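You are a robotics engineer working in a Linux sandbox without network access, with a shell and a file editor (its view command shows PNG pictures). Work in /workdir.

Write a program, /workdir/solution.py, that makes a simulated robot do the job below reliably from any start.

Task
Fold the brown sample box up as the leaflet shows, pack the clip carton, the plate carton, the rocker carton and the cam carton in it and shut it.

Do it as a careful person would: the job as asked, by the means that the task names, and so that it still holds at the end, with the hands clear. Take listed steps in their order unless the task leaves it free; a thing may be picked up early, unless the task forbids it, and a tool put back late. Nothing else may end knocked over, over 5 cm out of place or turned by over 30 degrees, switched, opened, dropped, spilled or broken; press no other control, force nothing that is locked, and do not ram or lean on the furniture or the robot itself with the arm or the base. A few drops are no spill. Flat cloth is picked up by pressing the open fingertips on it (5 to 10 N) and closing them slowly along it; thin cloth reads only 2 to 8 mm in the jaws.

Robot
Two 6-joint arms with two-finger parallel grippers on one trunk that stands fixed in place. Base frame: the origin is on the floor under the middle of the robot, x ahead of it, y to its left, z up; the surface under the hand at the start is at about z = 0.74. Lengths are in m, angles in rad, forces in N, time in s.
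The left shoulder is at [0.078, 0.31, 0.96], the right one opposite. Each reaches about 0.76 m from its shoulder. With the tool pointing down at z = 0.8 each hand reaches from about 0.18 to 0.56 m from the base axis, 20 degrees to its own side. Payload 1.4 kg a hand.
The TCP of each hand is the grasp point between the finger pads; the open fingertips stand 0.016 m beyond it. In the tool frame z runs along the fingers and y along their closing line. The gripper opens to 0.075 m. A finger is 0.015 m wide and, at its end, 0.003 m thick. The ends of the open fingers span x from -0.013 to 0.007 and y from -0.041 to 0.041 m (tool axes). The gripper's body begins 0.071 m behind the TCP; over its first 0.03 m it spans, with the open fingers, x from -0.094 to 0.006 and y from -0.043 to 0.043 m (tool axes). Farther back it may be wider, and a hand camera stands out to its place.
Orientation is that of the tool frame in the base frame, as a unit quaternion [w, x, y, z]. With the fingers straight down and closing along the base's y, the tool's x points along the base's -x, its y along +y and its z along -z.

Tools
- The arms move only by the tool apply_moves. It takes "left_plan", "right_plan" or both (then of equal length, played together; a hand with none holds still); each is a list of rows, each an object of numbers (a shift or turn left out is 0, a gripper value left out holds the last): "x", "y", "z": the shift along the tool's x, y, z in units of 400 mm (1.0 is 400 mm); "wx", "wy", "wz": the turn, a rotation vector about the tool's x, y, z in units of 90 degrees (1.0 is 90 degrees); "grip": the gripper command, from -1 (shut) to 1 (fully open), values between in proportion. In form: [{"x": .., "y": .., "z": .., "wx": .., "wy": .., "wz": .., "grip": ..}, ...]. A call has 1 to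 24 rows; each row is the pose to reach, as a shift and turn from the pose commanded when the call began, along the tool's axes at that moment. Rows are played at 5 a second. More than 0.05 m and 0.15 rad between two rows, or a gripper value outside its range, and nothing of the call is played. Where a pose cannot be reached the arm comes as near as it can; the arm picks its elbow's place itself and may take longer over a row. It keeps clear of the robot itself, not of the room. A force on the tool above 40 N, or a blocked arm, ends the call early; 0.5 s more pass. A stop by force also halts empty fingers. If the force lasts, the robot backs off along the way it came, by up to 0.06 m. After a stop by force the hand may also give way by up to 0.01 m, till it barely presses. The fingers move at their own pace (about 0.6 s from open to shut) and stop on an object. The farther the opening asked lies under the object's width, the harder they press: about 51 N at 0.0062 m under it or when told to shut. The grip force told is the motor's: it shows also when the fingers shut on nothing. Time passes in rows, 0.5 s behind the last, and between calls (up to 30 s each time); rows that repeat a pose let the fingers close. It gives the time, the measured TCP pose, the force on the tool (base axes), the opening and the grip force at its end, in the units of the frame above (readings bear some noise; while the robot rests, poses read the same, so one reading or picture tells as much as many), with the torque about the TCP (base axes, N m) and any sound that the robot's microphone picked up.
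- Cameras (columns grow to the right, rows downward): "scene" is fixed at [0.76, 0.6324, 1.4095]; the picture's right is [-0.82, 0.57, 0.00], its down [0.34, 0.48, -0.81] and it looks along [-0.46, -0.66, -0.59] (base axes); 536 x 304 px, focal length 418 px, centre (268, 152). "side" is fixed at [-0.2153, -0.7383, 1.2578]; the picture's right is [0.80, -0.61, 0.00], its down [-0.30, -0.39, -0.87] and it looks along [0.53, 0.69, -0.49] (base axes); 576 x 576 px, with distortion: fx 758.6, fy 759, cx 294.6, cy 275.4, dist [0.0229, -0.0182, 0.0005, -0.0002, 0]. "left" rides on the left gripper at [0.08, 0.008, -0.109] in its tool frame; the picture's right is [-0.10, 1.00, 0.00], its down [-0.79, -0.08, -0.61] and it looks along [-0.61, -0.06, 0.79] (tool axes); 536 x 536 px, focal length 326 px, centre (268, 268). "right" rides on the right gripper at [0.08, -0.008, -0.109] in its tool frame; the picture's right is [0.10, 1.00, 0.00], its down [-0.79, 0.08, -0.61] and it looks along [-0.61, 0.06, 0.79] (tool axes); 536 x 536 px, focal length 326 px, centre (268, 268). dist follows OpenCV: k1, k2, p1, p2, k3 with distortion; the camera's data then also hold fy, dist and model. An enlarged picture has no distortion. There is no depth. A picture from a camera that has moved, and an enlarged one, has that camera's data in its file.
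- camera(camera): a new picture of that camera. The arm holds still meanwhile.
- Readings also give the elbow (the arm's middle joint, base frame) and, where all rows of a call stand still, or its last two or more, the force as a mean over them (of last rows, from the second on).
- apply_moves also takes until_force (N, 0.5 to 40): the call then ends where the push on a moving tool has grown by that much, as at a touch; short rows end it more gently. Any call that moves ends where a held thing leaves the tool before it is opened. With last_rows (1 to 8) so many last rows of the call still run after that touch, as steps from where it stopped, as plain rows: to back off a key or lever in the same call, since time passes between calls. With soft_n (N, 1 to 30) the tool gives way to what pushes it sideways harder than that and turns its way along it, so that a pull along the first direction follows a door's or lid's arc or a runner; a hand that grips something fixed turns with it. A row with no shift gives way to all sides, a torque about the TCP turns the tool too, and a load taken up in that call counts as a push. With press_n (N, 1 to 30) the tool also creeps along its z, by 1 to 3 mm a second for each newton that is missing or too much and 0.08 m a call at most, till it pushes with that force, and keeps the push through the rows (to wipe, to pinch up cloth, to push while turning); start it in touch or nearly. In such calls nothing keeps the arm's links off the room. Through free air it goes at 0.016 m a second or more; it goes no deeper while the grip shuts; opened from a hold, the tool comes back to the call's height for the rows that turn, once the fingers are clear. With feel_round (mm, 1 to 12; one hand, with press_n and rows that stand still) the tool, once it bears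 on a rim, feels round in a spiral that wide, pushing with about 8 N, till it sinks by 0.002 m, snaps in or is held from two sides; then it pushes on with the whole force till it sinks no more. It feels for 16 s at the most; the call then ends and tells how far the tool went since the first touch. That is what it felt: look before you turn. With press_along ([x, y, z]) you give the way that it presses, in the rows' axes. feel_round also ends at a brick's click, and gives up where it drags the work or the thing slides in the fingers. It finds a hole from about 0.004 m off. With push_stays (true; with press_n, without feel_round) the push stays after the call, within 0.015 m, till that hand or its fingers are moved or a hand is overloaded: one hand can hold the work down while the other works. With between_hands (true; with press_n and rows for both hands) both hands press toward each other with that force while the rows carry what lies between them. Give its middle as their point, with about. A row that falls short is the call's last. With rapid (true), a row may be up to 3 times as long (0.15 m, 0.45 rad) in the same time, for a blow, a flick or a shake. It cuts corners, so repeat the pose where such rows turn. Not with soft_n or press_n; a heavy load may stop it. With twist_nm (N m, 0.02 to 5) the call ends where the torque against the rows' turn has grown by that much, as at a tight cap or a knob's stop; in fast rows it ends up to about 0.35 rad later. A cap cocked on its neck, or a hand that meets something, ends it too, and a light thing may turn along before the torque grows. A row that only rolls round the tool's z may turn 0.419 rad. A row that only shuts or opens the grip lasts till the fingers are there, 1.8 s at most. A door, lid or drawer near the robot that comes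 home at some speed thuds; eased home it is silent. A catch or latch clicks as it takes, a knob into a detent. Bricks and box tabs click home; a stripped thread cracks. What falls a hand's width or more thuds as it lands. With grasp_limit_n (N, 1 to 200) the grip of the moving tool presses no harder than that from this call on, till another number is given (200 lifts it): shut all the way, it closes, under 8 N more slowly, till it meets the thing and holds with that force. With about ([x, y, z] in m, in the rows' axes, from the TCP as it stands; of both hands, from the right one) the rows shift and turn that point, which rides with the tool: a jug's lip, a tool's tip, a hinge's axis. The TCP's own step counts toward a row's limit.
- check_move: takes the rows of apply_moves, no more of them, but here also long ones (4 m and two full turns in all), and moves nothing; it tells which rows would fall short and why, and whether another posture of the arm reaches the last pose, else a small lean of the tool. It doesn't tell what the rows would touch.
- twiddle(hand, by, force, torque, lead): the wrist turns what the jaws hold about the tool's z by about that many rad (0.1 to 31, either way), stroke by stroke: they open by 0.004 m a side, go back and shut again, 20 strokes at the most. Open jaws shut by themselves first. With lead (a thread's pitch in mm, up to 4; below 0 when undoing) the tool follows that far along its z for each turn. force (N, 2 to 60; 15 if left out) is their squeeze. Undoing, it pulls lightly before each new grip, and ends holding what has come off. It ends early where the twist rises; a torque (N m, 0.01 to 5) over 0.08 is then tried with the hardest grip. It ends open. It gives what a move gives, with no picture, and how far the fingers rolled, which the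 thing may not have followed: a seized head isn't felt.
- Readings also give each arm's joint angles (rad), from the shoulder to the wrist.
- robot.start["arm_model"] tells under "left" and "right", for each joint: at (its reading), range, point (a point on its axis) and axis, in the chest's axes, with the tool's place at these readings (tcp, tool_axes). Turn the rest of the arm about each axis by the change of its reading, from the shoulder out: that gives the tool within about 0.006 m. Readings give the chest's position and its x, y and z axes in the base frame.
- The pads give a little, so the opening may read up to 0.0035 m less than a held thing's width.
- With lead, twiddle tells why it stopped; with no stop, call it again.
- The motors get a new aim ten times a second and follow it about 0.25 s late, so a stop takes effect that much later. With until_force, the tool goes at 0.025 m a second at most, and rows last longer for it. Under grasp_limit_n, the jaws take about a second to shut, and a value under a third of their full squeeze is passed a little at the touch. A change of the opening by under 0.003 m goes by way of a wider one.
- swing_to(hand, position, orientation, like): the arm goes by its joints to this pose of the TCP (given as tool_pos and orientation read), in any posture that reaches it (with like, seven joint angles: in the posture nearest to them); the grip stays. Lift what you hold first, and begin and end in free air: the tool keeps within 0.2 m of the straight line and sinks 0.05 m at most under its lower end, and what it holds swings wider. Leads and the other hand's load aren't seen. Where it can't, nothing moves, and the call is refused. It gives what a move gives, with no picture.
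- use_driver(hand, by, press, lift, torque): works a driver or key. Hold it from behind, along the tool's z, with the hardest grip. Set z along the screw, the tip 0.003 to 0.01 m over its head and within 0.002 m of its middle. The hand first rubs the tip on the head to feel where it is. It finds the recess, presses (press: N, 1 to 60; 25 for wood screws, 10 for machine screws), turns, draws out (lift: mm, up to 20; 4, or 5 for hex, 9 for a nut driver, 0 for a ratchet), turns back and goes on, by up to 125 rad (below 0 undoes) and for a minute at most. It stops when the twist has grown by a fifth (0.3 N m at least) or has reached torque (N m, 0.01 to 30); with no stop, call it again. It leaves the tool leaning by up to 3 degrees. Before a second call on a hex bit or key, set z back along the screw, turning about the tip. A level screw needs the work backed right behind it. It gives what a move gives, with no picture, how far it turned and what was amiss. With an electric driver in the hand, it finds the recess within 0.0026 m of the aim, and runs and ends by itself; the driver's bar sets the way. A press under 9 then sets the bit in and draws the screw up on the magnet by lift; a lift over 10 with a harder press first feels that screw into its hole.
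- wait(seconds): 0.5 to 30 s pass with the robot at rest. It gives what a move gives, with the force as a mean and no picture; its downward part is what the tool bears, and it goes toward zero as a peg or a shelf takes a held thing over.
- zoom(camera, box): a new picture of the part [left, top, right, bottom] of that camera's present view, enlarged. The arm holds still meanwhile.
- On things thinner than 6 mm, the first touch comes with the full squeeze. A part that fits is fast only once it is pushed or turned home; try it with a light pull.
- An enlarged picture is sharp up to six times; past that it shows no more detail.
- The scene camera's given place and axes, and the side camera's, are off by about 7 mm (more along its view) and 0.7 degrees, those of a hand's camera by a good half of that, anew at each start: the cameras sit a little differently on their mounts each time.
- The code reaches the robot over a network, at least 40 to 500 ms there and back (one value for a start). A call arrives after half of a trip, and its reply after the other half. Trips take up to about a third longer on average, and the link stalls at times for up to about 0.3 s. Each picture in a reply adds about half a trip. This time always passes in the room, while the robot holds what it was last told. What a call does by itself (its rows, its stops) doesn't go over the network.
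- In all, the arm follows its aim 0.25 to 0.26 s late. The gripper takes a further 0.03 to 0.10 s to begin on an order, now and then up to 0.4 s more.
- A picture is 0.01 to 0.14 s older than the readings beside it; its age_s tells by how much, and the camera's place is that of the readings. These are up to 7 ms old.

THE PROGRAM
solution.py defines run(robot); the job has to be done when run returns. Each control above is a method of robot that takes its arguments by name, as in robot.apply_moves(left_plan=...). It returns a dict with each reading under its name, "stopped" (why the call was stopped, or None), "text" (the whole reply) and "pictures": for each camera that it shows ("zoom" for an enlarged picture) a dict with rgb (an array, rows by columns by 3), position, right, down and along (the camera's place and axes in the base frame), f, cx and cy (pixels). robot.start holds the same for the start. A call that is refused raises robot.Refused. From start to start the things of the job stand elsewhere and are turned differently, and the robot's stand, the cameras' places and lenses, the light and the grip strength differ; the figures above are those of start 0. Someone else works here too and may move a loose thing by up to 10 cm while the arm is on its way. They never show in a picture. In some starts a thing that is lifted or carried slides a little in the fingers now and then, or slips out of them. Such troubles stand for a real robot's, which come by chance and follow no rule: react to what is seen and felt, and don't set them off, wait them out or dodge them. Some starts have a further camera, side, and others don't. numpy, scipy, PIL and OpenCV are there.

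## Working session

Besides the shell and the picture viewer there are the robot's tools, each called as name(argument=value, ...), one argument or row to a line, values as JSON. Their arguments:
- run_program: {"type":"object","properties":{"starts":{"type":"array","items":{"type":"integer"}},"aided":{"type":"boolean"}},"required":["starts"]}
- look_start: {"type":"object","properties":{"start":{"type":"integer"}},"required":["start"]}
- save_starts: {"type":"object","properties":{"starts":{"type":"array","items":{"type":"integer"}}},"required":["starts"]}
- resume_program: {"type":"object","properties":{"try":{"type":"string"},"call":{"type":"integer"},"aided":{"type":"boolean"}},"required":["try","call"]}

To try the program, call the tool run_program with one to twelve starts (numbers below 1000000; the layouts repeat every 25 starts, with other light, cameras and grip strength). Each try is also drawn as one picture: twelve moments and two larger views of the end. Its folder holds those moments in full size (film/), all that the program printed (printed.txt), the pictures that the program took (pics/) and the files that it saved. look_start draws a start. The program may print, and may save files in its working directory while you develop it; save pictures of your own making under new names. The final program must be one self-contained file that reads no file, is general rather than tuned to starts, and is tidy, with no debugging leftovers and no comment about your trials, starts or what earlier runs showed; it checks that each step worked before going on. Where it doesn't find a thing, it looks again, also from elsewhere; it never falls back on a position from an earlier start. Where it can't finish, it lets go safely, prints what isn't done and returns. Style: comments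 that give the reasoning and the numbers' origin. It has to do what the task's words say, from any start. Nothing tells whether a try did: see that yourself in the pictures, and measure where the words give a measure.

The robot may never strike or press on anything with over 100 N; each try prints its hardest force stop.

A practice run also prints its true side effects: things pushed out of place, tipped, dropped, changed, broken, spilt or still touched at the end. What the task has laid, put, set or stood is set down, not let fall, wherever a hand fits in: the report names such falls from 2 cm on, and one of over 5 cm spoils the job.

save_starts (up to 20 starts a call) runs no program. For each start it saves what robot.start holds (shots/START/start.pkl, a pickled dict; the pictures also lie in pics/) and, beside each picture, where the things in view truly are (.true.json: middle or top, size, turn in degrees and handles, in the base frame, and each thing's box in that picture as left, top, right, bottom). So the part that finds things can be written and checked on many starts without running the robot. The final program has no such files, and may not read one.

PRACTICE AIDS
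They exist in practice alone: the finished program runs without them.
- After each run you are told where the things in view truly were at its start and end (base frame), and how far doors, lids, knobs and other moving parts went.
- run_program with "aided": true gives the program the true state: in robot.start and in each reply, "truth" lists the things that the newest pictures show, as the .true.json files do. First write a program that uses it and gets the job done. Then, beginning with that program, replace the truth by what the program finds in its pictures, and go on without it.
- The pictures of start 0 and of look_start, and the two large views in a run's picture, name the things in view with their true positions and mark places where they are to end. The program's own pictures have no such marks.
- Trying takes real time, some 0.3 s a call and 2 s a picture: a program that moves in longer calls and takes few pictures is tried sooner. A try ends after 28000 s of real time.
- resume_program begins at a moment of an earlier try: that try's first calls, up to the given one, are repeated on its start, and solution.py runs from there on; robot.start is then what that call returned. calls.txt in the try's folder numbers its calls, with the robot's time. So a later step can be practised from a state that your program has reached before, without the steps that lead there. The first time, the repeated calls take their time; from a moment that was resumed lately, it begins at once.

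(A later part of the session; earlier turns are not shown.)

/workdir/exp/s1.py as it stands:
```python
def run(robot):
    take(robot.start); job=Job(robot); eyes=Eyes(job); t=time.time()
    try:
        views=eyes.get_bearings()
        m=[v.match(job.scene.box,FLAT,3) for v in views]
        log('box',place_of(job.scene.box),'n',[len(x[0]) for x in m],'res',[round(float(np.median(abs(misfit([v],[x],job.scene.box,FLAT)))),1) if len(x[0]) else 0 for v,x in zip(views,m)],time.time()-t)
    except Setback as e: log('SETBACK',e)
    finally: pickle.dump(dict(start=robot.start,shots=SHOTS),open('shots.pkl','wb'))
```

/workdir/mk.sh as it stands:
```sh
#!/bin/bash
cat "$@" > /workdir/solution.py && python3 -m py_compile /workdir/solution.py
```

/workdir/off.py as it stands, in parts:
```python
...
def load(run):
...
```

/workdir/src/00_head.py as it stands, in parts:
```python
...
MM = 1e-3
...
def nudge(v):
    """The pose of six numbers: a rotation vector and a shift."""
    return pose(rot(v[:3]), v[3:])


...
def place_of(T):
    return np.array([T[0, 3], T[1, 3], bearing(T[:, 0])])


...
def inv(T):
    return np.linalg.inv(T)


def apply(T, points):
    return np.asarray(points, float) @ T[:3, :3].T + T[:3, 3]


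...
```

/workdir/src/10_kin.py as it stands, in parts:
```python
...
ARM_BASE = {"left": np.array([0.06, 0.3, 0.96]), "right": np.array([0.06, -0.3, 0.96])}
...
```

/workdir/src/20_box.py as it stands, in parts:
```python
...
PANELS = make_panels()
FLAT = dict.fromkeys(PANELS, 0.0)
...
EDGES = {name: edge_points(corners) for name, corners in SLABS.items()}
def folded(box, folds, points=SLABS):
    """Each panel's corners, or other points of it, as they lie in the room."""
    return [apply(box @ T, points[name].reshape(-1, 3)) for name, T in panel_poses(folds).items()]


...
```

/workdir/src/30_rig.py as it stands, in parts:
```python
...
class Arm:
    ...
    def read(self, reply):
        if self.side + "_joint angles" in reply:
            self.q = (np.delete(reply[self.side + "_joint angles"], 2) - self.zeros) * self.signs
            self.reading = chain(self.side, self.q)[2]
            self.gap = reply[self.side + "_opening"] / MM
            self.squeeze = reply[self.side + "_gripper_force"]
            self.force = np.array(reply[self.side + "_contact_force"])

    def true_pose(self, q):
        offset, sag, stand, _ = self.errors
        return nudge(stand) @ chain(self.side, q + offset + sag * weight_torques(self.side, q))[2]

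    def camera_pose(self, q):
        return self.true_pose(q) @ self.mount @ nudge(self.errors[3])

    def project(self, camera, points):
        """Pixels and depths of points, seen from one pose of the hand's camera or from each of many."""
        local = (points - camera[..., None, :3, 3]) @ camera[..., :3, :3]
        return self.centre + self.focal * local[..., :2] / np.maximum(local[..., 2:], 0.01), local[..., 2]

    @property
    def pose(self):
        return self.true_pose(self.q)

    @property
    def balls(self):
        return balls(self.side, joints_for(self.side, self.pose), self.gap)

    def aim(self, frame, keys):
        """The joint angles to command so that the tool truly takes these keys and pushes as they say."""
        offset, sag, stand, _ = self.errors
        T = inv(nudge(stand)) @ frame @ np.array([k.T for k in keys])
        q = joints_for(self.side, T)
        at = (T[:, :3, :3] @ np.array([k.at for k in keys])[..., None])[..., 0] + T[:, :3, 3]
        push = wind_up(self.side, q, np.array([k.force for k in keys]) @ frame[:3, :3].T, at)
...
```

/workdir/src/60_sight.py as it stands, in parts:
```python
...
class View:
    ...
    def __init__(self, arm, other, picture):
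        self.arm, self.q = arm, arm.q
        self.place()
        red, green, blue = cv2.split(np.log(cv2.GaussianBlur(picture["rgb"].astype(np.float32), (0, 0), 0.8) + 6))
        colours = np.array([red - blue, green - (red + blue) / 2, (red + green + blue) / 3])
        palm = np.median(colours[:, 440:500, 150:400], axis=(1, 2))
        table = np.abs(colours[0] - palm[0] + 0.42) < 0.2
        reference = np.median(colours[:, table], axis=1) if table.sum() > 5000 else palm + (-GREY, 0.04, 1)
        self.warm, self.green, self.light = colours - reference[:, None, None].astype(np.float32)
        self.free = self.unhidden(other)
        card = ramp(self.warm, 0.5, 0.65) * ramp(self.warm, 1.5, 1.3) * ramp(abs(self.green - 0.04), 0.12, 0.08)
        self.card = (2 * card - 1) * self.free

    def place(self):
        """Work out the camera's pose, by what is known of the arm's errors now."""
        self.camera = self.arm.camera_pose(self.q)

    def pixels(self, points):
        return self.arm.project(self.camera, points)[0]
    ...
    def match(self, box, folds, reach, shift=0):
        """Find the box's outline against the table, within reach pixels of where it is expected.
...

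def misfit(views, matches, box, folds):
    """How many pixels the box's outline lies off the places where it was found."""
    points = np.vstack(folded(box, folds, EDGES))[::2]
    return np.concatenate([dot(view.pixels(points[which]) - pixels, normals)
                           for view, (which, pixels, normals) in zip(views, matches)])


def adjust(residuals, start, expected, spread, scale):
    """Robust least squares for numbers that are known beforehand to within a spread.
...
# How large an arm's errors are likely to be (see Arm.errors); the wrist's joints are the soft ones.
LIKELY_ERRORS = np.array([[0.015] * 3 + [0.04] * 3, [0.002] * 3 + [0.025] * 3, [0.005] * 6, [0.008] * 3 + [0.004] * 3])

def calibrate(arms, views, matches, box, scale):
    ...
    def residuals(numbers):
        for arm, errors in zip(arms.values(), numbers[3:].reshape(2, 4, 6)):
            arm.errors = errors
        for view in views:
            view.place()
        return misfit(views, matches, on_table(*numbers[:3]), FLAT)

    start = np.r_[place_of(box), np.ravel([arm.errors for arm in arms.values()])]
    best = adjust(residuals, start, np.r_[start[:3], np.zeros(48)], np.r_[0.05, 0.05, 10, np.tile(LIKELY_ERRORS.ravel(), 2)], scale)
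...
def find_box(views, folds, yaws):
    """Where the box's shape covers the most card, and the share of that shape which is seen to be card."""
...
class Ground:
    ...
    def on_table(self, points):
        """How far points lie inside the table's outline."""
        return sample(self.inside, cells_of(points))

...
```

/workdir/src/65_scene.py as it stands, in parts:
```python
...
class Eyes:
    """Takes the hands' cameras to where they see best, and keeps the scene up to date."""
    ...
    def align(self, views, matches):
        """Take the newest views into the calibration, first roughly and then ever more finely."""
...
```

View /workdir/v/m.png

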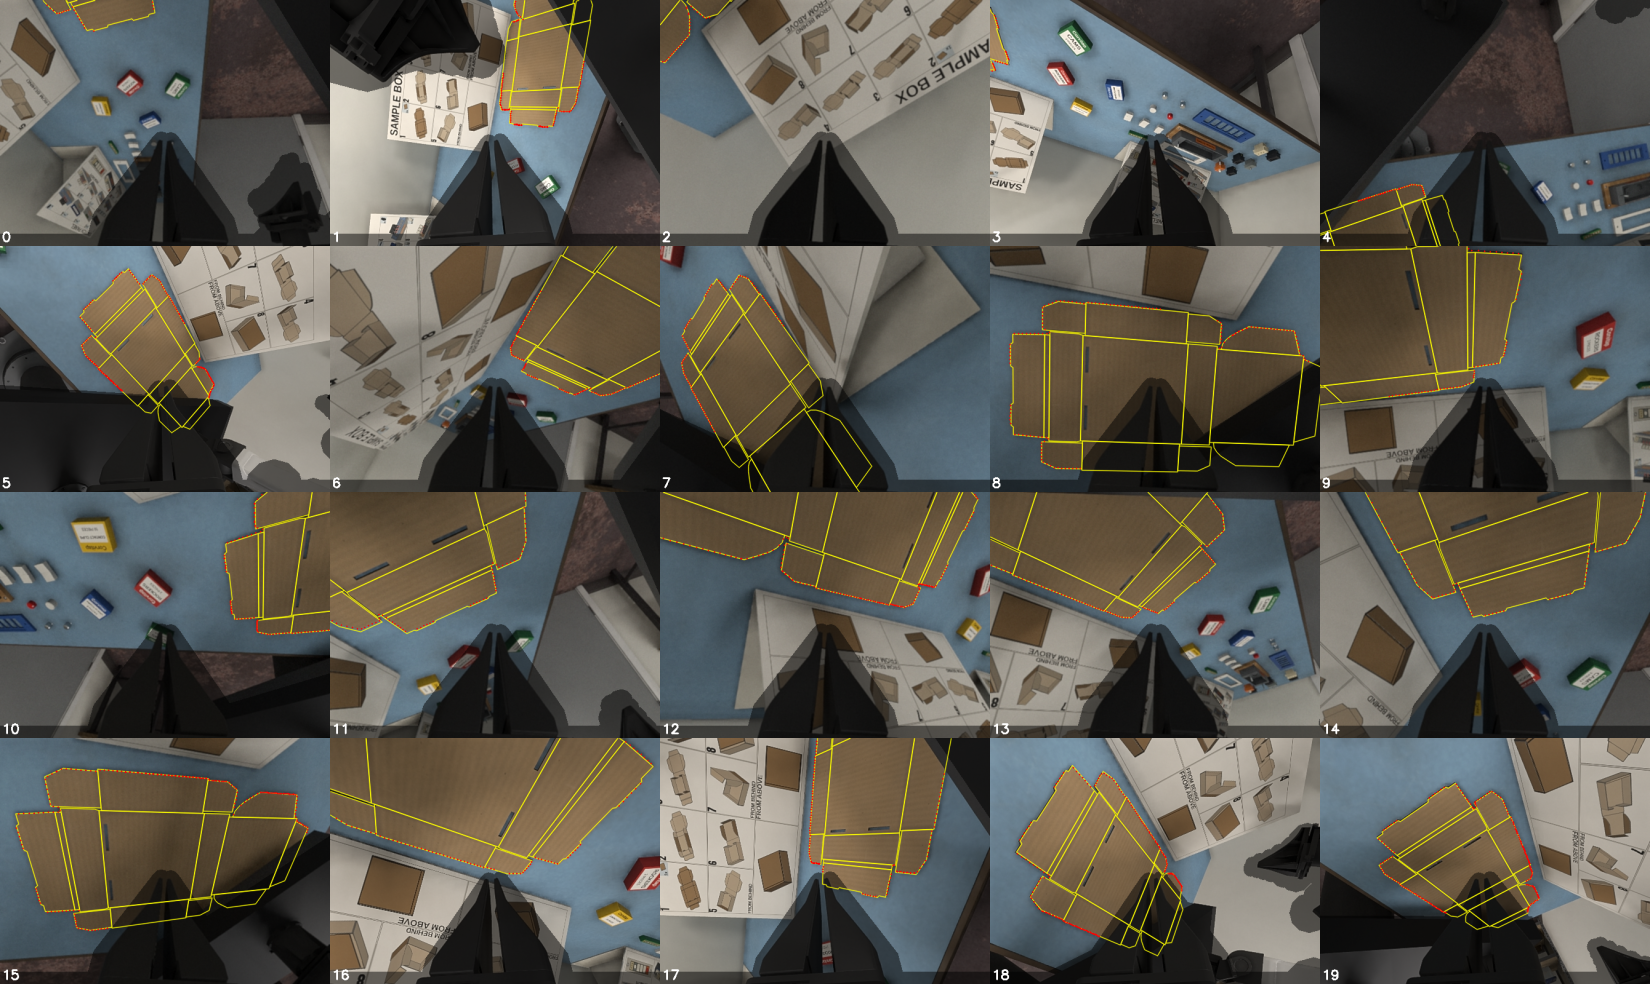

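```bash
cd /workdir && python3 - <<'E'
s=open('src/30_rig.py').read()
s=s.replace('''    def true_pose(self, q):
        offset, sag, stand, _ = self.errors
        return nudge(stand) @ chain''','''    @property
    def stand(self):
        return pose(p=ARM_BASE[self.side]) @ nudge(self.errors[2]) @ pose(p=-ARM_BASE[self.side])

    def true_pose(self, q):
        offset, sag = self.errors[:2]
        return self.stand @ chain''').replace('''        offset, sag, stand, _ = self.errors
        T = inv(nudge(stand))''','''        offset, sag = self.errors[:2]
        T = inv(self.stand)''')
open('src/30_rig.py','w').write(s)
s=open('src/60_sight.py').read()
s=s.replace('''            arm.errors = errors
        for view in views:
            view.place()
''','''            arm.errors, own = errors, [view for view in views if view.arm is arm]
            for view, camera in zip(own, arm.camera_pose(np.array([view.q for view in own]))):
                view.camera = camera
''').replace('''        self.arm, self.q = arm, arm.q
        self.place()
''','''        self.arm, self.q, self.camera = arm, arm.q, arm.camera_pose(arm.q)
''').replace('''    def place(self):
        """Work out the camera's pose, by what is known of the arm's errors now."""
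        self.camera = self.arm.camera_pose(self.q)

''','').replace('''def misfit(views, matches, box, folds):
    """How many pixels the box's outline lies off the places where it was found."""
    points = np.vstack(folded(box, folds, EDGES))[::2]
''','''def rim_points(box, folds):
    return np.vstack(folded(box, folds, EDGES))[::2]


def misfit(views, matches, points):
    """How many pixels these rim points lie off the places where they were found."""
''').replace('return misfit(views, matches, on_table(*numbers[:3]), FLAT)\n\n','return misfit(views, matches, apply(on_table(*numbers[:3]), rim))\n\n    rim = rim_points(np.eye(4), FLAT)\n').replace('[0.005] * 6, [0.008]','[0.003] * 6, [0.008]')
open('src/60_sight.py','w').write(s)
E
sed -i 's/misfit(\[v\],\[x\],job.scene.box,FLAT)/misfit([v],[x],rim_points(job.scene.box,FLAT))/' exp/s1.py
cat > t15.py <<'E'
from off import *
# per-view camera poses against the true blank, for studying the arm's error model
out=[]
for run in sys.argv[1:]:
    job,views,D=load(run); eyes=Eyes(job); sc=job.scene; t=time.time()
    sc.box,share=find_box(views[:6],FLAT,range(-180,180,6)); M=[]
    for n in range(6,27): eyes.align(views[:n],M)
    T=views[-1].truth; names=[n for n in PANELS if n in T]
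    A=np.array([(PANELS[n].outline.min(0)+PANELS[n].outline.max(0))/2*MM for n in names]); Bp=np.array([T[n]['centre'][:2] for n in names]); b=T['']
    use=[i for i,n in enumerate(names) if 'ear' not in n and 'wing' not in n and 'inner' not in n]
    x=optimize.least_squares(lambda x:np.r_[(apply(on_table(*x),np.c_[A,A[:,0]*0])[:,:2]-Bp)[use].ravel(),x[:2]-b['centre'][:2]],[*b['centre'][:2],b['yaw']-180]).x; B=on_table(*x)
    print(run,round(share,2),((place_of(sc.box)-place_of(B))*(1000,1000,1)).round(1),round(time.time()-t)); rim=rim_points(B,FLAT); rows=[]
    for v in views[:26]:
        v.camera=B@inv(sc.box)@v.camera
        for reach in (5,3):
            m=v.match(B,FLAT,reach); C=v.camera
            if len(m[0])<20: break
            def res(x): v.camera=C@nudge(x); return misfit([v],[m],rim)
            r=res(adjust(res,np.zeros(6),np.zeros(6),np.full(6,0.02),0.3))
        else: rows.append((v.arm.side,v.q,v.arm.mount,rim[m[0]],m[1],m[2],np.median(abs(r))))
    pickle.dump(rows,open(f'v/cal_{run}.pkl','wb'))
E
python3 t15.py 053; ./mk.sh src/*.py exp/dev.py exp/s1.py
```

```text
053 0.63 [-17.6   0.1  -1. ] 17
```

run_program(
  starts=[4,6,9,12,16,18,5,21],
  aided=true,
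)

```text
start 4: the program ran to its end; ended at 71 s after 59 calls; force stops 0; side effects: none; picture: runs/054_start4/film.png
truly, at the start (base frame, m): brown sample box middle [0.409, -0.086, 0.741], turned 156.0 degrees; clip carton middle [0.741, -0.04, 0.75], turned 171.0 degrees; brown sample box inside top [0.409, -0.088, 0.743], turned 156.0 degrees; plate carton middle [0.606, 0.015, 0.75], turned 131.0 degrees; rocker carton middle [0.612, -0.086, 0.75], turned -23.0 degrees; cam carton middle [0.654, 0.162, 0.75], turned -26.0 degrees; brown sample box right back ear middle [0.279, -0.135, 0.741], turned to 0.0 degrees (shut 90.0, open 0.0); brown sample box back wall middle [0.369, -0.177, 0.741], turned to -0.0 degrees (shut 90.0, open 0.0); brown sample box right lid wing middle [0.247, -0.228, 0.741], turned to 0.0 degrees (shut 90.0, open 0.0); brown sample box right side middle [0.319, -0.045, 0.741], turned to 0.0 degrees (shut 90.0, open 0.0); brown sample box lid middle [0.33, -0.262, 0.741], turned to 0.0 degrees (shut 90.0, open 0.0); brown sample box right front ear middle [0.361, 0.047, 0.741], turned to -0.0 degrees (shut 90.0, open 0.0); brown sample box left back ear middle [0.459, -0.217, 0.741], turned to 0.0 degrees (shut 90.0, open 0.0); brown sample box left lid wing middle [0.41, -0.302, 0.741], turned to 0.0 degrees (shut 90.0, open 0.0); brown sample box lid flap middle [0.293, -0.344, 0.741], turned to 0.0 degrees (shut 90.0, open 0.0); brown sample box left side middle [0.5, -0.127, 0.741], turned to 0.0 degrees (shut 90.0, open 0.0)
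truly, at the end (base frame, m): brown sample box middle [0.409, -0.086, 0.741], turned 156.0 degrees; clip carton middle [0.741, -0.04, 0.75], turned 171.0 degrees; brown sample box inside top [0.409, -0.088, 0.743], turned 156.0 degrees; plate carton middle [0.606, 0.015, 0.75], turned 131.0 degrees; rocker carton middle [0.612, -0.086, 0.75], turned -23.0 degrees; cam carton middle [0.654, 0.162, 0.75], turned -26.0 degrees; brown sample box lid flap middle [0.293, -0.344, 0.741], turned to 0.0 degrees (shut 90.0, open 0.0); brown sample box lid middle [0.33, -0.262, 0.741], turned to 0.0 degrees (shut 90.0, open 0.0); brown sample box left lid wing middle [0.41, -0.302, 0.741], turned to 0.0 degrees (shut 90.0, open 0.0); brown sample box right front ear middle [0.361, 0.047, 0.741], turned to -0.0 degrees (shut 90.0, open 0.0); brown sample box right lid wing middle [0.247, -0.228, 0.741], turned to 0.0 degrees (shut 90.0, open 0.0); brown sample box back wall middle [0.369, -0.177, 0.741], turned to -0.0 degrees (shut 90.0, open 0.0); brown sample box left back ear middle [0.459, -0.217, 0.741], turned to 0.0 degrees (shut 90.0, open 0.0); brown sample box right side middle [0.319, -0.045, 0.741], turned to 0.0 degrees (shut 90.0, open 0.0); leaflet middle [0.592, -0.336, 0.873], turned -140.0 degrees; brown sample box inner wall middle [0.472, 0.051, 0.741], turned to 0.0 degrees (shut 90.0, open 0.0)
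truly, parts that move: brown sample box right back ear turns from 90 (shut) to 0 (open) degrees: 0 at the start, 0 to 0 on the way, 0 at the end; brown sample box back wall turns from 90 (shut) to 0 (open) degrees: -0 at the start, -0 to -0 on the way, -0 at the end; brown sample box right lid wing turns from 90 (shut) to 0 (open) degrees: 0 at the start, 0 to 0 on the way, 0 at the end; brown sample box right side turns from 90 (shut) to 0 (open) degrees: 0 at the start, 0 to 0 on the way, 0 at the end; brown sample box lid turns from 90 (shut) to 0 (open) degrees: 0 at the start, 0 to 0 on the way, 0 at the end; brown sample box right front ear turns from 90 (shut) to 0 (open) degrees: -0 at the start, -0 to -0 on the way, -0 at the end; brown sample box left back ear turns from 90 (shut) to 0 (open) degrees: 0 at the start, 0 to 0 on the way, 0 at the end; brown sample box left lid wing turns from 90 (shut) to 0 (open) degrees: 0 at the start, 0 to 0 on the way, 0 at the end

start 6: the program ran to its end; ended at 77 s after 57 calls; force stops 0; side effects: none; picture: runs/054_start6/film.png
truly, at the start (base frame, m): brown sample box middle [0.474, -0.226, 0.741], turned 176.0 degrees; clip carton middle [0.486, 0.207, 0.75], turned -140.0 degrees; brown sample box inside top [0.473, -0.228, 0.743], turned 176.0 degrees; plate carton middle [0.382, 0.039, 0.75], turned 161.0 degrees; rocker carton middle [0.537, 0.082, 0.75], turned 108.0 degrees; cam carton middle [0.512, 0.0, 0.75], turned -116.0 degrees; brown sample box right side middle [0.375, -0.219, 0.741], turned to 0.0 degrees (shut 90.0, open 0.0); brown sample box right front ear middle [0.383, -0.117, 0.741], turned to -0.0 degrees (shut 90.0, open 0.0); cap nut middle [0.365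, 0.41, 0.748], turned -90.0 degrees; module grid middle [0.37, 0.58, 0.744], turned -89.0 degrees; lamp lens middle [0.43, 0.41, 0.746], turned -90.0 degrees; back box middle [0.485, 0.58, 0.774], turned -90.0 degrees; brown sample box front wall middle [0.481, -0.127, 0.741], turned to -0.0 degrees (shut 90.0, open 0.0); cap nut middle [0.365, 0.35, 0.748], turned -90.0 degrees; brown sample box wall top middle [0.483, -0.101, 0.741], turned to -0.0 degrees (shut 90.0, open 0.0); brown sample box right back ear middle [0.367, -0.317, 0.741], turned to 0.0 degrees (shut 90.0, open 0.0)
truly, at the end (base frame, m): brown sample box middle [0.474, -0.226, 0.741], turned 176.0 degrees; clip carton middle [0.486, 0.207, 0.75], turned -140.0 degrees; brown sample box inside top [0.473, -0.228, 0.743], turned 176.0 degrees; plate carton middle [0.382, 0.039, 0.75], turned 161.0 degrees; rocker carton middle [0.537, 0.082, 0.75], turned 108.0 degrees; cam carton middle [0.512, 0.0, 0.75], turned -116.0 degrees; brown sample box right back ear middle [0.367, -0.317, 0.741], turned to 0.0 degrees (shut 90.0, open 0.0); brown sample box right lid wing middle [0.37, -0.415, 0.741], turned to 0.0 degrees (shut 90.0, open 0.0); brown sample box back wall middle [0.466, -0.325, 0.741], turned to -0.0 degrees (shut 90.0, open 0.0); brown sample box right side middle [0.375, -0.219, 0.741], turned to 0.0 degrees (shut 90.0, open 0.0); brown sample box lid middle [0.459, -0.419, 0.741], turned to 0.0 degrees (shut 90.0, open 0.0); brown sample box lid flap middle [0.452, -0.508, 0.741], turned to 0.0 degrees (shut 90.0, open 0.0); brown sample box right front ear middle [0.383, -0.117, 0.741], turned to -0.0 degrees (shut 90.0, open 0.0); brown sample box front wall middle [0.481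, -0.127, 0.741], turned to -0.0 degrees (shut 90.0, open 0.0); brown sample box left lid wing middle [0.547, -0.429, 0.741], turned to 0.0 degrees (shut 90.0, open 0.0); brown sample box wall top middle [0.483, -0.101, 0.741], turned to -0.0 degrees (shut 90.0, open 0.0)
truly, parts that move: brown sample box right side turns from 90 (shut) to 0 (open) degrees: 0 at the start, 0 to 0 on the way, 0 at the end; brown sample box right front ear turns from 90 (shut) to 0 (open) degrees: -0 at the start, -0 to -0 on the way, -0 at the end; brown sample box front wall turns from 90 (shut) to 0 (open) degrees: -0 at the start, -0 to -0 on the way, -0 at the end; brown sample box wall top turns from 90 (shut) to 0 (open) degrees: -0 at the start, -0 to -0 on the way, -0 at the end; brown sample box right back ear turns from 90 (shut) to 0 (open) degrees: 0 at the start, 0 to 0 on the way, 0 at the end; brown sample box back wall turns from 90 (shut) to 0 (open) degrees: -0 at the start, -0 to -0 on the way, -0 at the end; brown sample box right lid wing turns from 90 (shut) to 0 (open) degrees: 0 at the start, 0 to 0 on the way, 0 at the end; brown sample box lid flap turns from 90 (shut) to 0 (open) degrees: 0 at the start, 0 to 0 on the way, 0 at the end

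start 9: the program ran to its end; ended at 75 s after 55 calls; force stops 0; side effects: none; picture: runs/054_start9/film.png
truly, at the start (base frame, m): brown sample box middle [0.518, -0.032, 0.742], turned 128.0 degrees; clip carton middle [0.496, 0.16, 0.75], turned -147.0 degrees; brown sample box inside top [0.517, -0.033, 0.743], turned 128.0 degrees; plate carton middle [0.698, 0.14, 0.75], turned 147.0 degrees; rocker carton middle [0.583, 0.202, 0.75], turned 82.0 degrees; cam carton middle [0.646, 0.255, 0.75], turned -18.0 degrees; brown sample box right lid wing middle [0.309, -0.082, 0.742], turned to 0.0 degrees (shut 90.0, open 0.0); brown sample box lid middle [0.366, -0.15, 0.742], turned to 0.0 degrees (shut 90.0, open 0.0); brown sample box right back ear middle [0.38, -0.014, 0.742], turned to 0.0 degrees (shut 90.0, open 0.0); brown sample box back wall middle [0.44, -0.093, 0.742], turned to -0.0 degrees (shut 90.0, open 0.0); brown sample box lid flap middle [0.295, -0.205, 0.742], turned to 0.0 degrees (shut 90.0, open 0.0); brown sample box left lid wing middle [0.418, -0.223, 0.742], turned to 0.0 degrees (shut 90.0, open 0.0); brown sample box right side middle [0.458, 0.046, 0.742], turned to 0.0 degrees (shut 90.0, open 0.0); brown sample box left back ear middle [0.501, -0.171, 0.742], turned to 0.0 degrees (shut 90.0, open 0.0); brown sample box right front ear middle [0.538, 0.109, 0.741], turned to -0.0 degrees (shut 90.0, open 0.0); brown sample box left side middle [0.579, -0.11, 0.742], turned to -0.0 degrees (shut 90.0, open 0.0)
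truly, at the end (base frame, m): brown sample box middle [0.518, -0.032, 0.742], turned 128.0 degrees; clip carton middle [0.496, 0.16, 0.75], turned -147.0 degrees; brown sample box inside top [0.517, -0.033, 0.743], turned 128.0 degrees; plate carton middle [0.698, 0.14, 0.75], turned 147.0 degrees; rocker carton middle [0.583, 0.202, 0.75], turned 82.0 degrees; cam carton middle [0.646, 0.255, 0.75], turned -18.0 degrees; brown sample box right side middle [0.458, 0.046, 0.742], turned to 0.0 degrees (shut 90.0, open 0.0); brown sample box right back ear middle [0.38, -0.014, 0.742], turned to 0.0 degrees (shut 90.0, open 0.0); brown sample box right front ear middle [0.538, 0.109, 0.741], turned to -0.0 degrees (shut 90.0, open 0.0); brown sample box lid flap middle [0.295, -0.205, 0.742], turned to 0.0 degrees (shut 90.0, open 0.0); brown sample box left lid wing middle [0.418, -0.223, 0.742], turned to 0.0 degrees (shut 90.0, open 0.0); brown sample box back wall middle [0.44, -0.093, 0.742], turned to -0.0 degrees (shut 90.0, open 0.0); brown sample box front wall middle [0.597, 0.029, 0.741], turned to 0.0 degrees (shut 90.0, open 0.0); brown sample box wall top middle [0.617, 0.045, 0.741], turned to 0.0 degrees (shut 90.0, open 0.0); leaflet middle [0.585, -0.306, 0.873], turned -130.0 degrees; brown sample box right lid wing middle [0.309, -0.082, 0.742], turned to 0.0 degrees (shut 90.0, open 0.0)
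truly, parts that move: brown sample box right lid wing turns from 90 (shut) to 0 (open) degrees: 0 at the start, 0 to 0 on the way, 0 at the end; brown sample box lid turns from 90 (shut) to 0 (open) degrees: 0 at the start, 0 to 0 on the way, 0 at the end; brown sample box right back ear turns from 90 (shut) to 0 (open) degrees: 0 at the start, 0 to 0 on the way, 0 at the end; brown sample box back wall turns from 90 (shut) to 0 (open) degrees: -0 at the start, -0 to -0 on the way, -0 at the end; brown sample box lid flap turns from 90 (shut) to 0 (open) degrees: 0 at the start, 0 to 0 on the way, 0 at the end; brown sample box left lid wing turns from 90 (shut) to 0 (open) degrees: 0 at the start, 0 to 0 on the way, 0 at the end; brown sample box right side turns from 90 (shut) to 0 (open) degrees: 0 at the start, 0 to 0 on the way, 0 at the end; brown sample box left back ear turns from 90 (shut) to 0 (open) degrees: 0 at the start, 0 to 0 on the way, 0 at the end

start 12: the program ran to its end; ended at 83 s after 56 calls; force stops 0; side effects: none; picture: runs/054_start12/film.png
truly, at the start (base frame, m): brown sample box middle [0.263, 0.242, 0.741], turned 180.0 degrees; clip carton middle [0.426, 0.407, 0.75], turned 130.0 degrees; brown sample box inside top [0.263, 0.24, 0.743], turned 180.0 degrees; plate carton middle [0.455, 0.228, 0.75], turned 55.0 degrees; rocker carton middle [0.545, 0.504, 0.75], turned -163.0 degrees; cam carton middle [0.289, 0.506, 0.75], turned -24.0 degrees; brown sample box lid middle [0.262, 0.049, 0.741], turned to 0.0 degrees (shut 90.0, open 0.0); brown sample box left lid wing middle [0.351, 0.045, 0.741], turned to 0.0 degrees (shut 90.0, open 0.0); brown sample box lid flap middle [0.261, -0.041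, 0.741], turned to 0.0 degrees (shut 90.0, open 0.0); brown sample box back wall middle [0.262, 0.143, 0.741], turned to -0.0 degrees (shut 90.0, open 0.0); brown sample box right lid wing middle [0.173, 0.046, 0.741], turned to 0.0 degrees (shut 90.0, open 0.0); brown sample box front wall middle [0.264, 0.341, 0.741], turned to -0.0 degrees (shut 90.0, open 0.0); brown sample box wall top middle [0.264, 0.367, 0.741], turned to -0.0 degrees (shut 90.0, open 0.0); brown sample box left back ear middle [0.361, 0.143, 0.741], turned to 0.0 degrees (shut 90.0, open 0.0); brown sample box inner wall middle [0.264, 0.393, 0.741], turned to 0.0 degrees (shut 90.0, open 0.0); brown sample box right back ear middle [0.163, 0.144, 0.741], turned to 0.0 degrees (shut 90.0, open 0.0)
truly, at the end (base frame, m): brown sample box middle [0.263, 0.242, 0.741], turned 180.0 degrees; clip carton middle [0.426, 0.407, 0.75], turned 130.0 degrees; brown sample box inside top [0.263, 0.24, 0.743], turned 180.0 degrees; plate carton middle [0.455, 0.228, 0.75], turned 55.0 degrees; rocker carton middle [0.545, 0.504, 0.75], turned -163.0 degrees; cam carton middle [0.289, 0.506, 0.75], turned -24.0 degrees; brown sample box right front ear middle [0.165, 0.344, 0.741], turned to -0.0 degrees (shut 90.0, open 0.0); brown sample box wall top middle [0.264, 0.367, 0.741], turned to -0.0 degrees (shut 90.0, open 0.0); brown sample box inner wall middle [0.264, 0.393, 0.741], turned to 0.0 degrees (shut 90.0, open 0.0); brown sample box front wall middle [0.264, 0.341, 0.741], turned to -0.0 degrees (shut 90.0, open 0.0); brown sample box lid flap middle [0.261, -0.041, 0.741], turned to 0.0 degrees (shut 90.0, open 0.0); brown sample box right side middle [0.164, 0.243, 0.741], turned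 to -0.0 degrees (shut 90.0, open 0.0); brown sample box left front ear middle [0.363, 0.343, 0.741], turned to -0.0 degrees (shut 90.0, open 0.0); brown sample box lid middle [0.262, 0.049, 0.741], turned to 0.0 degrees (shut 90.0, open 0.0); brown sample box left lid wing middle [0.351, 0.045, 0.741], turned to 0.0 degrees (shut 90.0, open 0.0); brown sample box left side middle [0.362, 0.241, 0.741], turned to -0.0 degrees (shut 90.0, open 0.0)
truly, parts that move: brown sample box lid turns from 90 (shut) to 0 (open) degrees: 0 at the start, 0 to 0 on the way, 0 at the end; brown sample box left lid wing turns from 90 (shut) to 0 (open) degrees: 0 at the start, 0 to 0 on the way, 0 at the end; brown sample box lid flap turns from 90 (shut) to 0 (open) degrees: 0 at the start, 0 to 0 on the way, 0 at the end; brown sample box back wall turns from 90 (shut) to 0 (open) degrees: -0 at the start, -0 to -0 on the way, -0 at the end; brown sample box right lid wing turns from 90 (shut) to 0 (open) degrees: 0 at the start, 0 to 0 on the way, 0 at the end; brown sample box front wall turns from 90 (shut) to 0 (open) degrees: -0 at the start, -0 to -0 on the way, -0 at the end; brown sample box wall top turns from 90 (shut) to 0 (open) degrees: -0 at the start, -0 to -0 on the way, -0 at the end; brown sample box left back ear turns from 90 (shut) to 0 (open) degrees: 0 at the start, 0 to 0 on the way, 0 at the end

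start 16: the program ran to its end; ended at 92 s after 60 calls; force stops 0; side effects: none; picture: runs/054_start16/film.png
truly, at the start (base frame, m): brown sample box middle [0.306, -0.087, 0.741], turned 120.0 degrees; clip carton middle [0.566, 0.257, 0.75], turned 39.0 degrees; brown sample box inside top [0.305, -0.088, 0.743], turned 120.0 degrees; plate carton middle [0.496, 0.146, 0.75], turned 88.0 degrees; rocker carton middle [0.654, -0.031, 0.75], turned 163.0 degrees; cam carton middle [0.387, 0.129, 0.75], turned 162.0 degrees; brown sample box left side middle [0.356, -0.173, 0.741], turned to 0.0 degrees (shut 90.0, open 0.0); brown sample box back wall middle [0.221, -0.137, 0.741], turned to -0.0 degrees (shut 90.0, open 0.0); brown sample box front wall middle [0.392, -0.037, 0.741], turned to -0.0 degrees (shut 90.0, open 0.0); brown sample box left back ear middle [0.271, -0.222, 0.741], turned to 0.0 degrees (shut 90.0, open 0.0); brown sample box right side middle [0.256, -0.001, 0.741], turned to 0.0 degrees (shut 90.0, open 0.0); brown sample box left front ear middle [0.444, -0.122, 0.741], turned to -0.0 degrees (shut 90.0, open 0.0); brown sample box wall top middle [0.415, -0.024, 0.741], turned to -0.0 degrees (shut 90.0, open 0.0); brown sample box right front ear middle [0.345, 0.05, 0.741], turned to -0.0 degrees (shut 90.0, open 0.0); brown sample box right back ear middle [0.171, -0.051, 0.741], turned to 0.0 degrees (shut 90.0, open 0.0); brown sample box inner wall middle [0.437, -0.011, 0.741], turned to 0.0 degrees (shut 90.0, open 0.0)
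truly, at the end (base frame, m): brown sample box middle [0.306, -0.087, 0.741], turned 120.0 degrees; clip carton middle [0.566, 0.257, 0.75], turned 39.0 degrees; brown sample box inside top [0.305, -0.088, 0.743], turned 120.0 degrees; plate carton middle [0.496, 0.146, 0.75], turned 88.0 degrees; rocker carton middle [0.654, -0.031, 0.75], turned 163.0 degrees; cam carton middle [0.387, 0.129, 0.75], turned 162.0 degrees; brown sample box right front ear middle [0.345, 0.05, 0.741], turned to -0.0 degrees (shut 90.0, open 0.0); brown sample box right side middle [0.256, -0.001, 0.741], turned to 0.0 degrees (shut 90.0, open 0.0); brown sample box front wall middle [0.392, -0.037, 0.741], turned to -0.0 degrees (shut 90.0, open 0.0); brown sample box wall top middle [0.415, -0.024, 0.741], turned to -0.0 degrees (shut 90.0, open 0.0); brown sample box inner wall middle [0.437, -0.011, 0.741], turned to 0.0 degrees (shut 90.0, open 0.0); leaflet middle [0.471, -0.311, 0.873], turned -129.0 degrees; brown sample box right back ear middle [0.171, -0.051, 0.741], turned to 0.0 degrees (shut 90.0, open 0.0); brown sample box back wall middle [0.221, -0.137, 0.741], turned to -0.0 degrees (shut 90.0, open 0.0); brown sample box left front ear middle [0.444, -0.122, 0.741], turned to -0.0 degrees (shut 90.0, open 0.0); brown sample box left side middle [0.356, -0.173, 0.741], turned to 0.0 degrees (shut 90.0, open 0.0)
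truly, parts that move: brown sample box left side turns from 90 (shut) to 0 (open) degrees: 0 at the start, 0 to 0 on the way, 0 at the end; brown sample box back wall turns from 90 (shut) to 0 (open) degrees: -0 at the start, -0 to -0 on the way, -0 at the end; brown sample box front wall turns from 90 (shut) to 0 (open) degrees: -0 at the start, -0 to -0 on the way, -0 at the end; brown sample box left back ear turns from 90 (shut) to 0 (open) degrees: 0 at the start, 0 to 0 on the way, 0 at the end; brown sample box right side turns from 90 (shut) to 0 (open) degrees: 0 at the start, 0 to 0 on the way, 0 at the end; brown sample box left front ear turns from 90 (shut) to 0 (open) degrees: -0 at the start, -0 to -0 on the way, -0 at the end; brown sample box wall top turns from 90 (shut) to 0 (open) degrees: -0 at the start, -0 to -0 on the way, -0 at the end; brown sample box right front ear turns from 90 (shut) to 0 (open) degrees: -0 at the start, -0 to -0 on the way, -0 at the end

start 18: the program ran to its end; ended at 81 s after 69 calls; force stops 0; side effects: none; picture: runs/054_start18/film.png
truly, at the start (base frame, m): brown sample box middle [0.269, -0.16, 0.741], turned 107.0 degrees; clip carton middle [0.497, 0.141, 0.75], turned -170.0 degrees; brown sample box inside top [0.268, -0.16, 0.743], turned 107.0 degrees; plate carton middle [0.576, 0.069, 0.75], turned 51.0 degrees; rocker carton middle [0.381, 0.095, 0.75], turned -169.0 degrees; cam carton middle [0.457, -0.018, 0.75], turned 41.0 degrees; brown sample box front wall middle [0.364, -0.131, 0.741], turned to -0.0 degrees (shut 90.0, open 0.0); brown sample box wall top middle [0.389, -0.123, 0.741], turned to 0.0 degrees (shut 90.0, open 0.0); brown sample box right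 side middle [0.24, -0.065, 0.741], turned to 0.0 degrees (shut 90.0, open 0.0); brown sample box right front ear middle [0.338, -0.035, 0.741], turned to -0.0 degrees (shut 90.0, open 0.0); brown sample box inner wall middle [0.413, -0.116, 0.741], turned to 0.0 degrees (shut 90.0, open 0.0); brown sample box left side middle [0.298, -0.255, 0.741], turned to 0.0 degrees (shut 90.0, open 0.0); brown sample box left front ear middle [0.395, -0.225, 0.741], turned to -0.0 degrees (shut 90.0, open 0.0); brown sample box back wall middle [0.174, -0.188, 0.741], turned to -0.0 degrees (shut 90.0, open 0.0); brown sample box right back ear middle [0.146, -0.094, 0.741], turned to 0.0 degrees (shut 90.0, open 0.0); leaflet middle [0.488, -0.309, 0.873], turned -137.0 degrees
truly, at the end (base frame, m): brown sample box middle [0.269, -0.16, 0.741], turned 107.0 degrees; clip carton middle [0.497, 0.141, 0.75], turned -170.0 degrees; brown sample box inside top [0.268, -0.16, 0.743], turned 107.0 degrees; plate carton middle [0.576, 0.069, 0.75], turned 51.0 degrees; rocker carton middle [0.381, 0.095, 0.75], turned -169.0 degrees; cam carton middle [0.457, -0.018, 0.75], turned 41.0 degrees; brown sample box right side middle [0.24, -0.065, 0.741], turned to 0.0 degrees (shut 90.0, open 0.0); brown sample box right front ear middle [0.338, -0.035, 0.741], turned to -0.0 degrees (shut 90.0, open 0.0); brown sample box front wall middle [0.364, -0.131, 0.741], turned to -0.0 degrees (shut 90.0, open 0.0); brown sample box wall top middle [0.389, -0.123, 0.741], turned to 0.0 degrees (shut 90.0, open 0.0); brown sample box right back ear middle [0.146, -0.094, 0.741], turned to 0.0 degrees (shut 90.0, open 0.0); brown sample box inner wall middle [0.413, -0.116, 0.741], turned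 to 0.0 degrees (shut 90.0, open 0.0); brown sample box back wall middle [0.174, -0.188, 0.741], turned to -0.0 degrees (shut 90.0, open 0.0); brown sample box left side middle [0.298, -0.255, 0.741], turned to 0.0 degrees (shut 90.0, open 0.0); leaflet middle [0.488, -0.309, 0.873], turned -137.0 degrees; brown sample box left front ear middle [0.395, -0.225, 0.741], turned to -0.0 degrees (shut 90.0, open 0.0)
truly, parts that move: brown sample box front wall turns from 90 (shut) to 0 (open) degrees: -0 at the start, -0 to -0 on the way, -0 at the end; brown sample box wall top turns from 90 (shut) to 0 (open) degrees: 0 at the start, 0 to 0 on the way, 0 at the end; brown sample box right side turns from 90 (shut) to 0 (open) degrees: 0 at the start, 0 to 0 on the way, 0 at the end; brown sample box right front ear turns from 90 (shut) to 0 (open) degrees: -0 at the start, -0 to -0 on the way, -0 at the end; brown sample box inner wall turns from 90 (shut) to 0 (open) degrees: 0 at the start, 0 to 0 on the way, 0 at the end; brown sample box left side turns from 90 (shut) to 0 (open) degrees: 0 at the start, 0 to 0 on the way, 0 at the end; brown sample box left front ear turns from 90 (shut) to 0 (open) degrees: -0 at the start, -0 to -0 on the way, -0 at the end; brown sample box back wall turns from 90 (shut) to 0 (open) degrees: -0 at the start, -0 to -0 on the way, -0 at the end

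start 5: the program ran to its end; ended at 93 s after 61 calls; force stops 0; side effects: none; picture: runs/054_start5/film.png
truly, at the start (base frame, m): brown sample box middle [0.428, -0.076, 0.741], turned 110.0 degrees; clip carton middle [0.644, 0.016, 0.75], turned -5.0 degrees; brown sample box inside top [0.427, -0.076, 0.743], turned 110.0 degrees; plate carton middle [0.539, 0.096, 0.75], turned -9.0 degrees; rocker carton middle [0.707, 0.223, 0.75], turned 46.0 degrees; cam carton middle [0.605, 0.178, 0.75], turned -88.0 degrees; brown sample box back wall middle [0.335, -0.11, 0.741], turned to -0.0 degrees (shut 90.0, open 0.0); brown sample box right back ear middle [0.301, -0.017, 0.741], turned to 0.0 degrees (shut 90.0, open 0.0); brown sample box lid middle [0.247, -0.143, 0.741], turned to -0.0 degrees (shut 90.0, open 0.0); brown sample box right lid wing middle [0.213, -0.061, 0.741], turned to 0.0 degrees (shut 90.0, open 0.0); brown sample box right side middle [0.394, 0.017, 0.741], turned to 0.0 degrees (shut 90.0, open 0.0); brown sample box left back ear middle [0.37, -0.203, 0.741], turned to 0.0 degrees (shut 90.0, open 0.0); brown sample box left lid wing middle [0.276, -0.228, 0.741], turned to 0.0 degrees (shut 90.0, open 0.0); brown sample box left side middle [0.463, -0.169, 0.741], turned to -0.0 degrees (shut 90.0, open 0.0); brown sample box lid flap middle [0.163, -0.174, 0.741], turned to 0.0 degrees (shut 90.0, open 0.0); brown sample box front wall middle [0.521, -0.041, 0.741], turned to -0.0 degrees (shut 90.0, open 0.0)
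truly, at the end (base frame, m): brown sample box middle [0.428, -0.076, 0.741], turned 110.0 degrees; clip carton middle [0.644, 0.016, 0.75], turned -5.0 degrees; brown sample box inside top [0.427, -0.076, 0.743], turned 110.0 degrees; plate carton middle [0.539, 0.096, 0.75], turned -9.0 degrees; rocker carton middle [0.707, 0.223, 0.75], turned 46.0 degrees; cam carton middle [0.605, 0.178, 0.75], turned -88.0 degrees; brown sample box left lid wing middle [0.276, -0.228, 0.741], turned to 0.0 degrees (shut 90.0, open 0.0); brown sample box left back ear middle [0.37, -0.203, 0.741], turned to 0.0 degrees (shut 90.0, open 0.0); brown sample box lid middle [0.247, -0.143, 0.741], turned to -0.0 degrees (shut 90.0, open 0.0); brown sample box back wall middle [0.335, -0.11, 0.741], turned to -0.0 degrees (shut 90.0, open 0.0); brown sample box left side middle [0.463, -0.169, 0.741], turned to -0.0 degrees (shut 90.0, open 0.0); brown sample box lid flap middle [0.163, -0.174, 0.741], turned to 0.0 degrees (shut 90.0, open 0.0); brown sample box right back ear middle [0.301, -0.017, 0.741], turned to 0.0 degrees (shut 90.0, open 0.0); brown sample box right side middle [0.394, 0.017, 0.741], turned to 0.0 degrees (shut 90.0, open 0.0); brown sample box right lid wing middle [0.213, -0.061, 0.741], turned to 0.0 degrees (shut 90.0, open 0.0); leaflet middle [0.628, -0.296, 0.873], turned -127.0 degrees
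truly, parts that move: brown sample box back wall turns from 90 (shut) to 0 (open) degrees: -0 at the start, -0 to -0 on the way, -0 at the end; brown sample box right back ear turns from 90 (shut) to 0 (open) degrees: 0 at the start, 0 to 0 on the way, 0 at the end; brown sample box lid turns from 90 (shut) to 0 (open) degrees: -0 at the start, -0 to -0 on the way, -0 at the end; brown sample box right lid wing turns from 90 (shut) to 0 (open) degrees: 0 at the start, 0 to 0 on the way, 0 at the end; brown sample box right side turns from 90 (shut) to 0 (open) degrees: 0 at the start, 0 to 0 on the way, 0 at the end; brown sample box left back ear turns from 90 (shut) to 0 (open) degrees: 0 at the start, 0 to 0 on the way, 0 at the end; brown sample box left lid wing turns from 90 (shut) to 0 (open) degrees: 0 at the start, 0 to 0 on the way, 0 at the end; brown sample box left side turns from 90 (shut) to 0 (open) degrees: -0 at the start, -0 to -0 on the way, -0 at the end

start 21: the program ran to its end; ended at 87 s after 61 calls; force stops 0; side effects: none; picture: runs/054_start21/film.png
truly, at the start (base frame, m): brown sample box middle [0.385, -0.226, 0.741], turned -164.0 degrees; clip carton middle [0.357, 0.204, 0.75], turned 143.0 degrees; brown sample box inside top [0.386, -0.228, 0.743], turned -164.0 degrees; plate carton middle [0.367, 0.078, 0.75], turned 55.0 degrees; rocker carton middle [0.68, 0.02, 0.75], turned -153.0 degrees; cam carton middle [0.472, 0.021, 0.75], turned 135.0 degrees; brown sample box right front ear middle [0.262, -0.155, 0.741], turned to -0.0 degrees (shut 90.0, open 0.0); brown sample box front wall middle [0.358, -0.13, 0.741], turned to -0.0 degrees (shut 90.0, open 0.0); brown sample box wall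 top middle [0.351, -0.106, 0.741], turned to 0.0 degrees (shut 90.0, open 0.0); brown sample box inner wall middle [0.344, -0.081, 0.741], turned to 0.0 degrees (shut 90.0, open 0.0); brown sample box right side middle [0.29, -0.253, 0.741], turned to 0.0 degrees (shut 90.0, open 0.0); brown sample box left front ear middle [0.452, -0.101, 0.741], turned to -0.0 degrees (shut 90.0, open 0.0); brown sample box left side middle [0.48, -0.199, 0.741], turned to 0.0 degrees (shut 90.0, open 0.0); cap nut middle [0.365, 0.35, 0.748], turned -90.0 degrees; brown sample box right back ear middle [0.317, -0.348, 0.741], turned to 0.0 degrees (shut 90.0, open 0.0); brown sample box back wall middle [0.412, -0.321, 0.741], turned to -0.0 degrees (shut 90.0, open 0.0)
truly, at the end (base frame, m): brown sample box middle [0.385, -0.226, 0.741], turned -164.0 degrees; clip carton middle [0.357, 0.204, 0.75], turned 143.0 degrees; brown sample box inside top [0.386, -0.228, 0.743], turned -164.0 degrees; plate carton middle [0.367, 0.078, 0.75], turned 55.0 degrees; rocker carton middle [0.68, 0.02, 0.75], turned -153.0 degrees; cam carton middle [0.472, 0.021, 0.75], turned 135.0 degrees; brown sample box right side middle [0.29, -0.253, 0.741], turned to 0.0 degrees (shut 90.0, open 0.0); brown sample box right back ear middle [0.317, -0.348, 0.741], turned to 0.0 degrees (shut 90.0, open 0.0); brown sample box back wall middle [0.412, -0.321, 0.741], turned to -0.0 degrees (shut 90.0, open 0.0); brown sample box right front ear middle [0.262, -0.155, 0.741], turned to -0.0 degrees (shut 90.0, open 0.0); brown sample box right lid wing middle [0.353, -0.439, 0.741], turned to 0.0 degrees (shut 90.0, open 0.0); brown sample box front wall middle [0.358, -0.13, 0.741], turned to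 -0.0 degrees (shut 90.0, open 0.0); brown sample box wall top middle [0.351, -0.106, 0.741], turned to 0.0 degrees (shut 90.0, open 0.0); brown sample box lid middle [0.438, -0.412, 0.741], turned to 0.0 degrees (shut 90.0, open 0.0); brown sample box inner wall middle [0.344, -0.081, 0.741], turned to 0.0 degrees (shut 90.0, open 0.0); brown sample box left side middle [0.48, -0.199, 0.741], turned to 0.0 degrees (shut 90.0, open 0.0)
truly, parts that move: brown sample box right front ear turns from 90 (shut) to 0 (open) degrees: -0 at the start, -0 to -0 on the way, -0 at the end; brown sample box front wall turns from 90 (shut) to 0 (open) degrees: -0 at the start, -0 to -0 on the way, -0 at the end; brown sample box wall top turns from 90 (shut) to 0 (open) degrees: 0 at the start, 0 to 0 on the way, 0 at the end; brown sample box inner wall turns from 90 (shut) to 0 (open) degrees: 0 at the start, 0 to 0 on the way, 0 at the end; brown sample box right side turns from 90 (shut) to 0 (open) degrees: 0 at the start, 0 to 0 on the way, 0 at the end; brown sample box left front ear turns from 90 (shut) to 0 (open) degrees: -0 at the start, -0 to -0 on the way, -0 at the end; brown sample box left side turns from 90 (shut) to 0 (open) degrees: 0 at the start, 0 to 0 on the way, 0 at the end; brown sample box right back ear turns from 90 (shut) to 0 (open) degrees: 0 at the start, 0 to 0 on the way, 0 at the end
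```

```bash
cd /workdir; for d in runs/05[4-9]* runs/06*; do echo $d; cut -c1-40 $d/log.txt; done
```

```text
runs/054_start12
box [ 0.256  0.242 -0.109] n [137, 97, 0
runs/054_start16
box [  0.308  -0.089 -59.869] n [78, 125
runs/054_start18
box [  0.143  -0.185 108.089] n [27, 88,
runs/054_start21
box [ 0.39  -0.215 17.272] n [0, 190, 69
runs/054_start4
box [  0.411  -0.089 -24.708] n [51, 154
runs/054_start5
box [  0.432  -0.078 -69.479] n [130, 10
runs/054_start6
box [ 0.484 -0.221 -3.759] n [49, 125, 1
runs/054_start9
box [  0.518  -0.022 -51.087] n [128, 15
runs/06*cut: 'runs/06*/log.txt': No such file or directory
```

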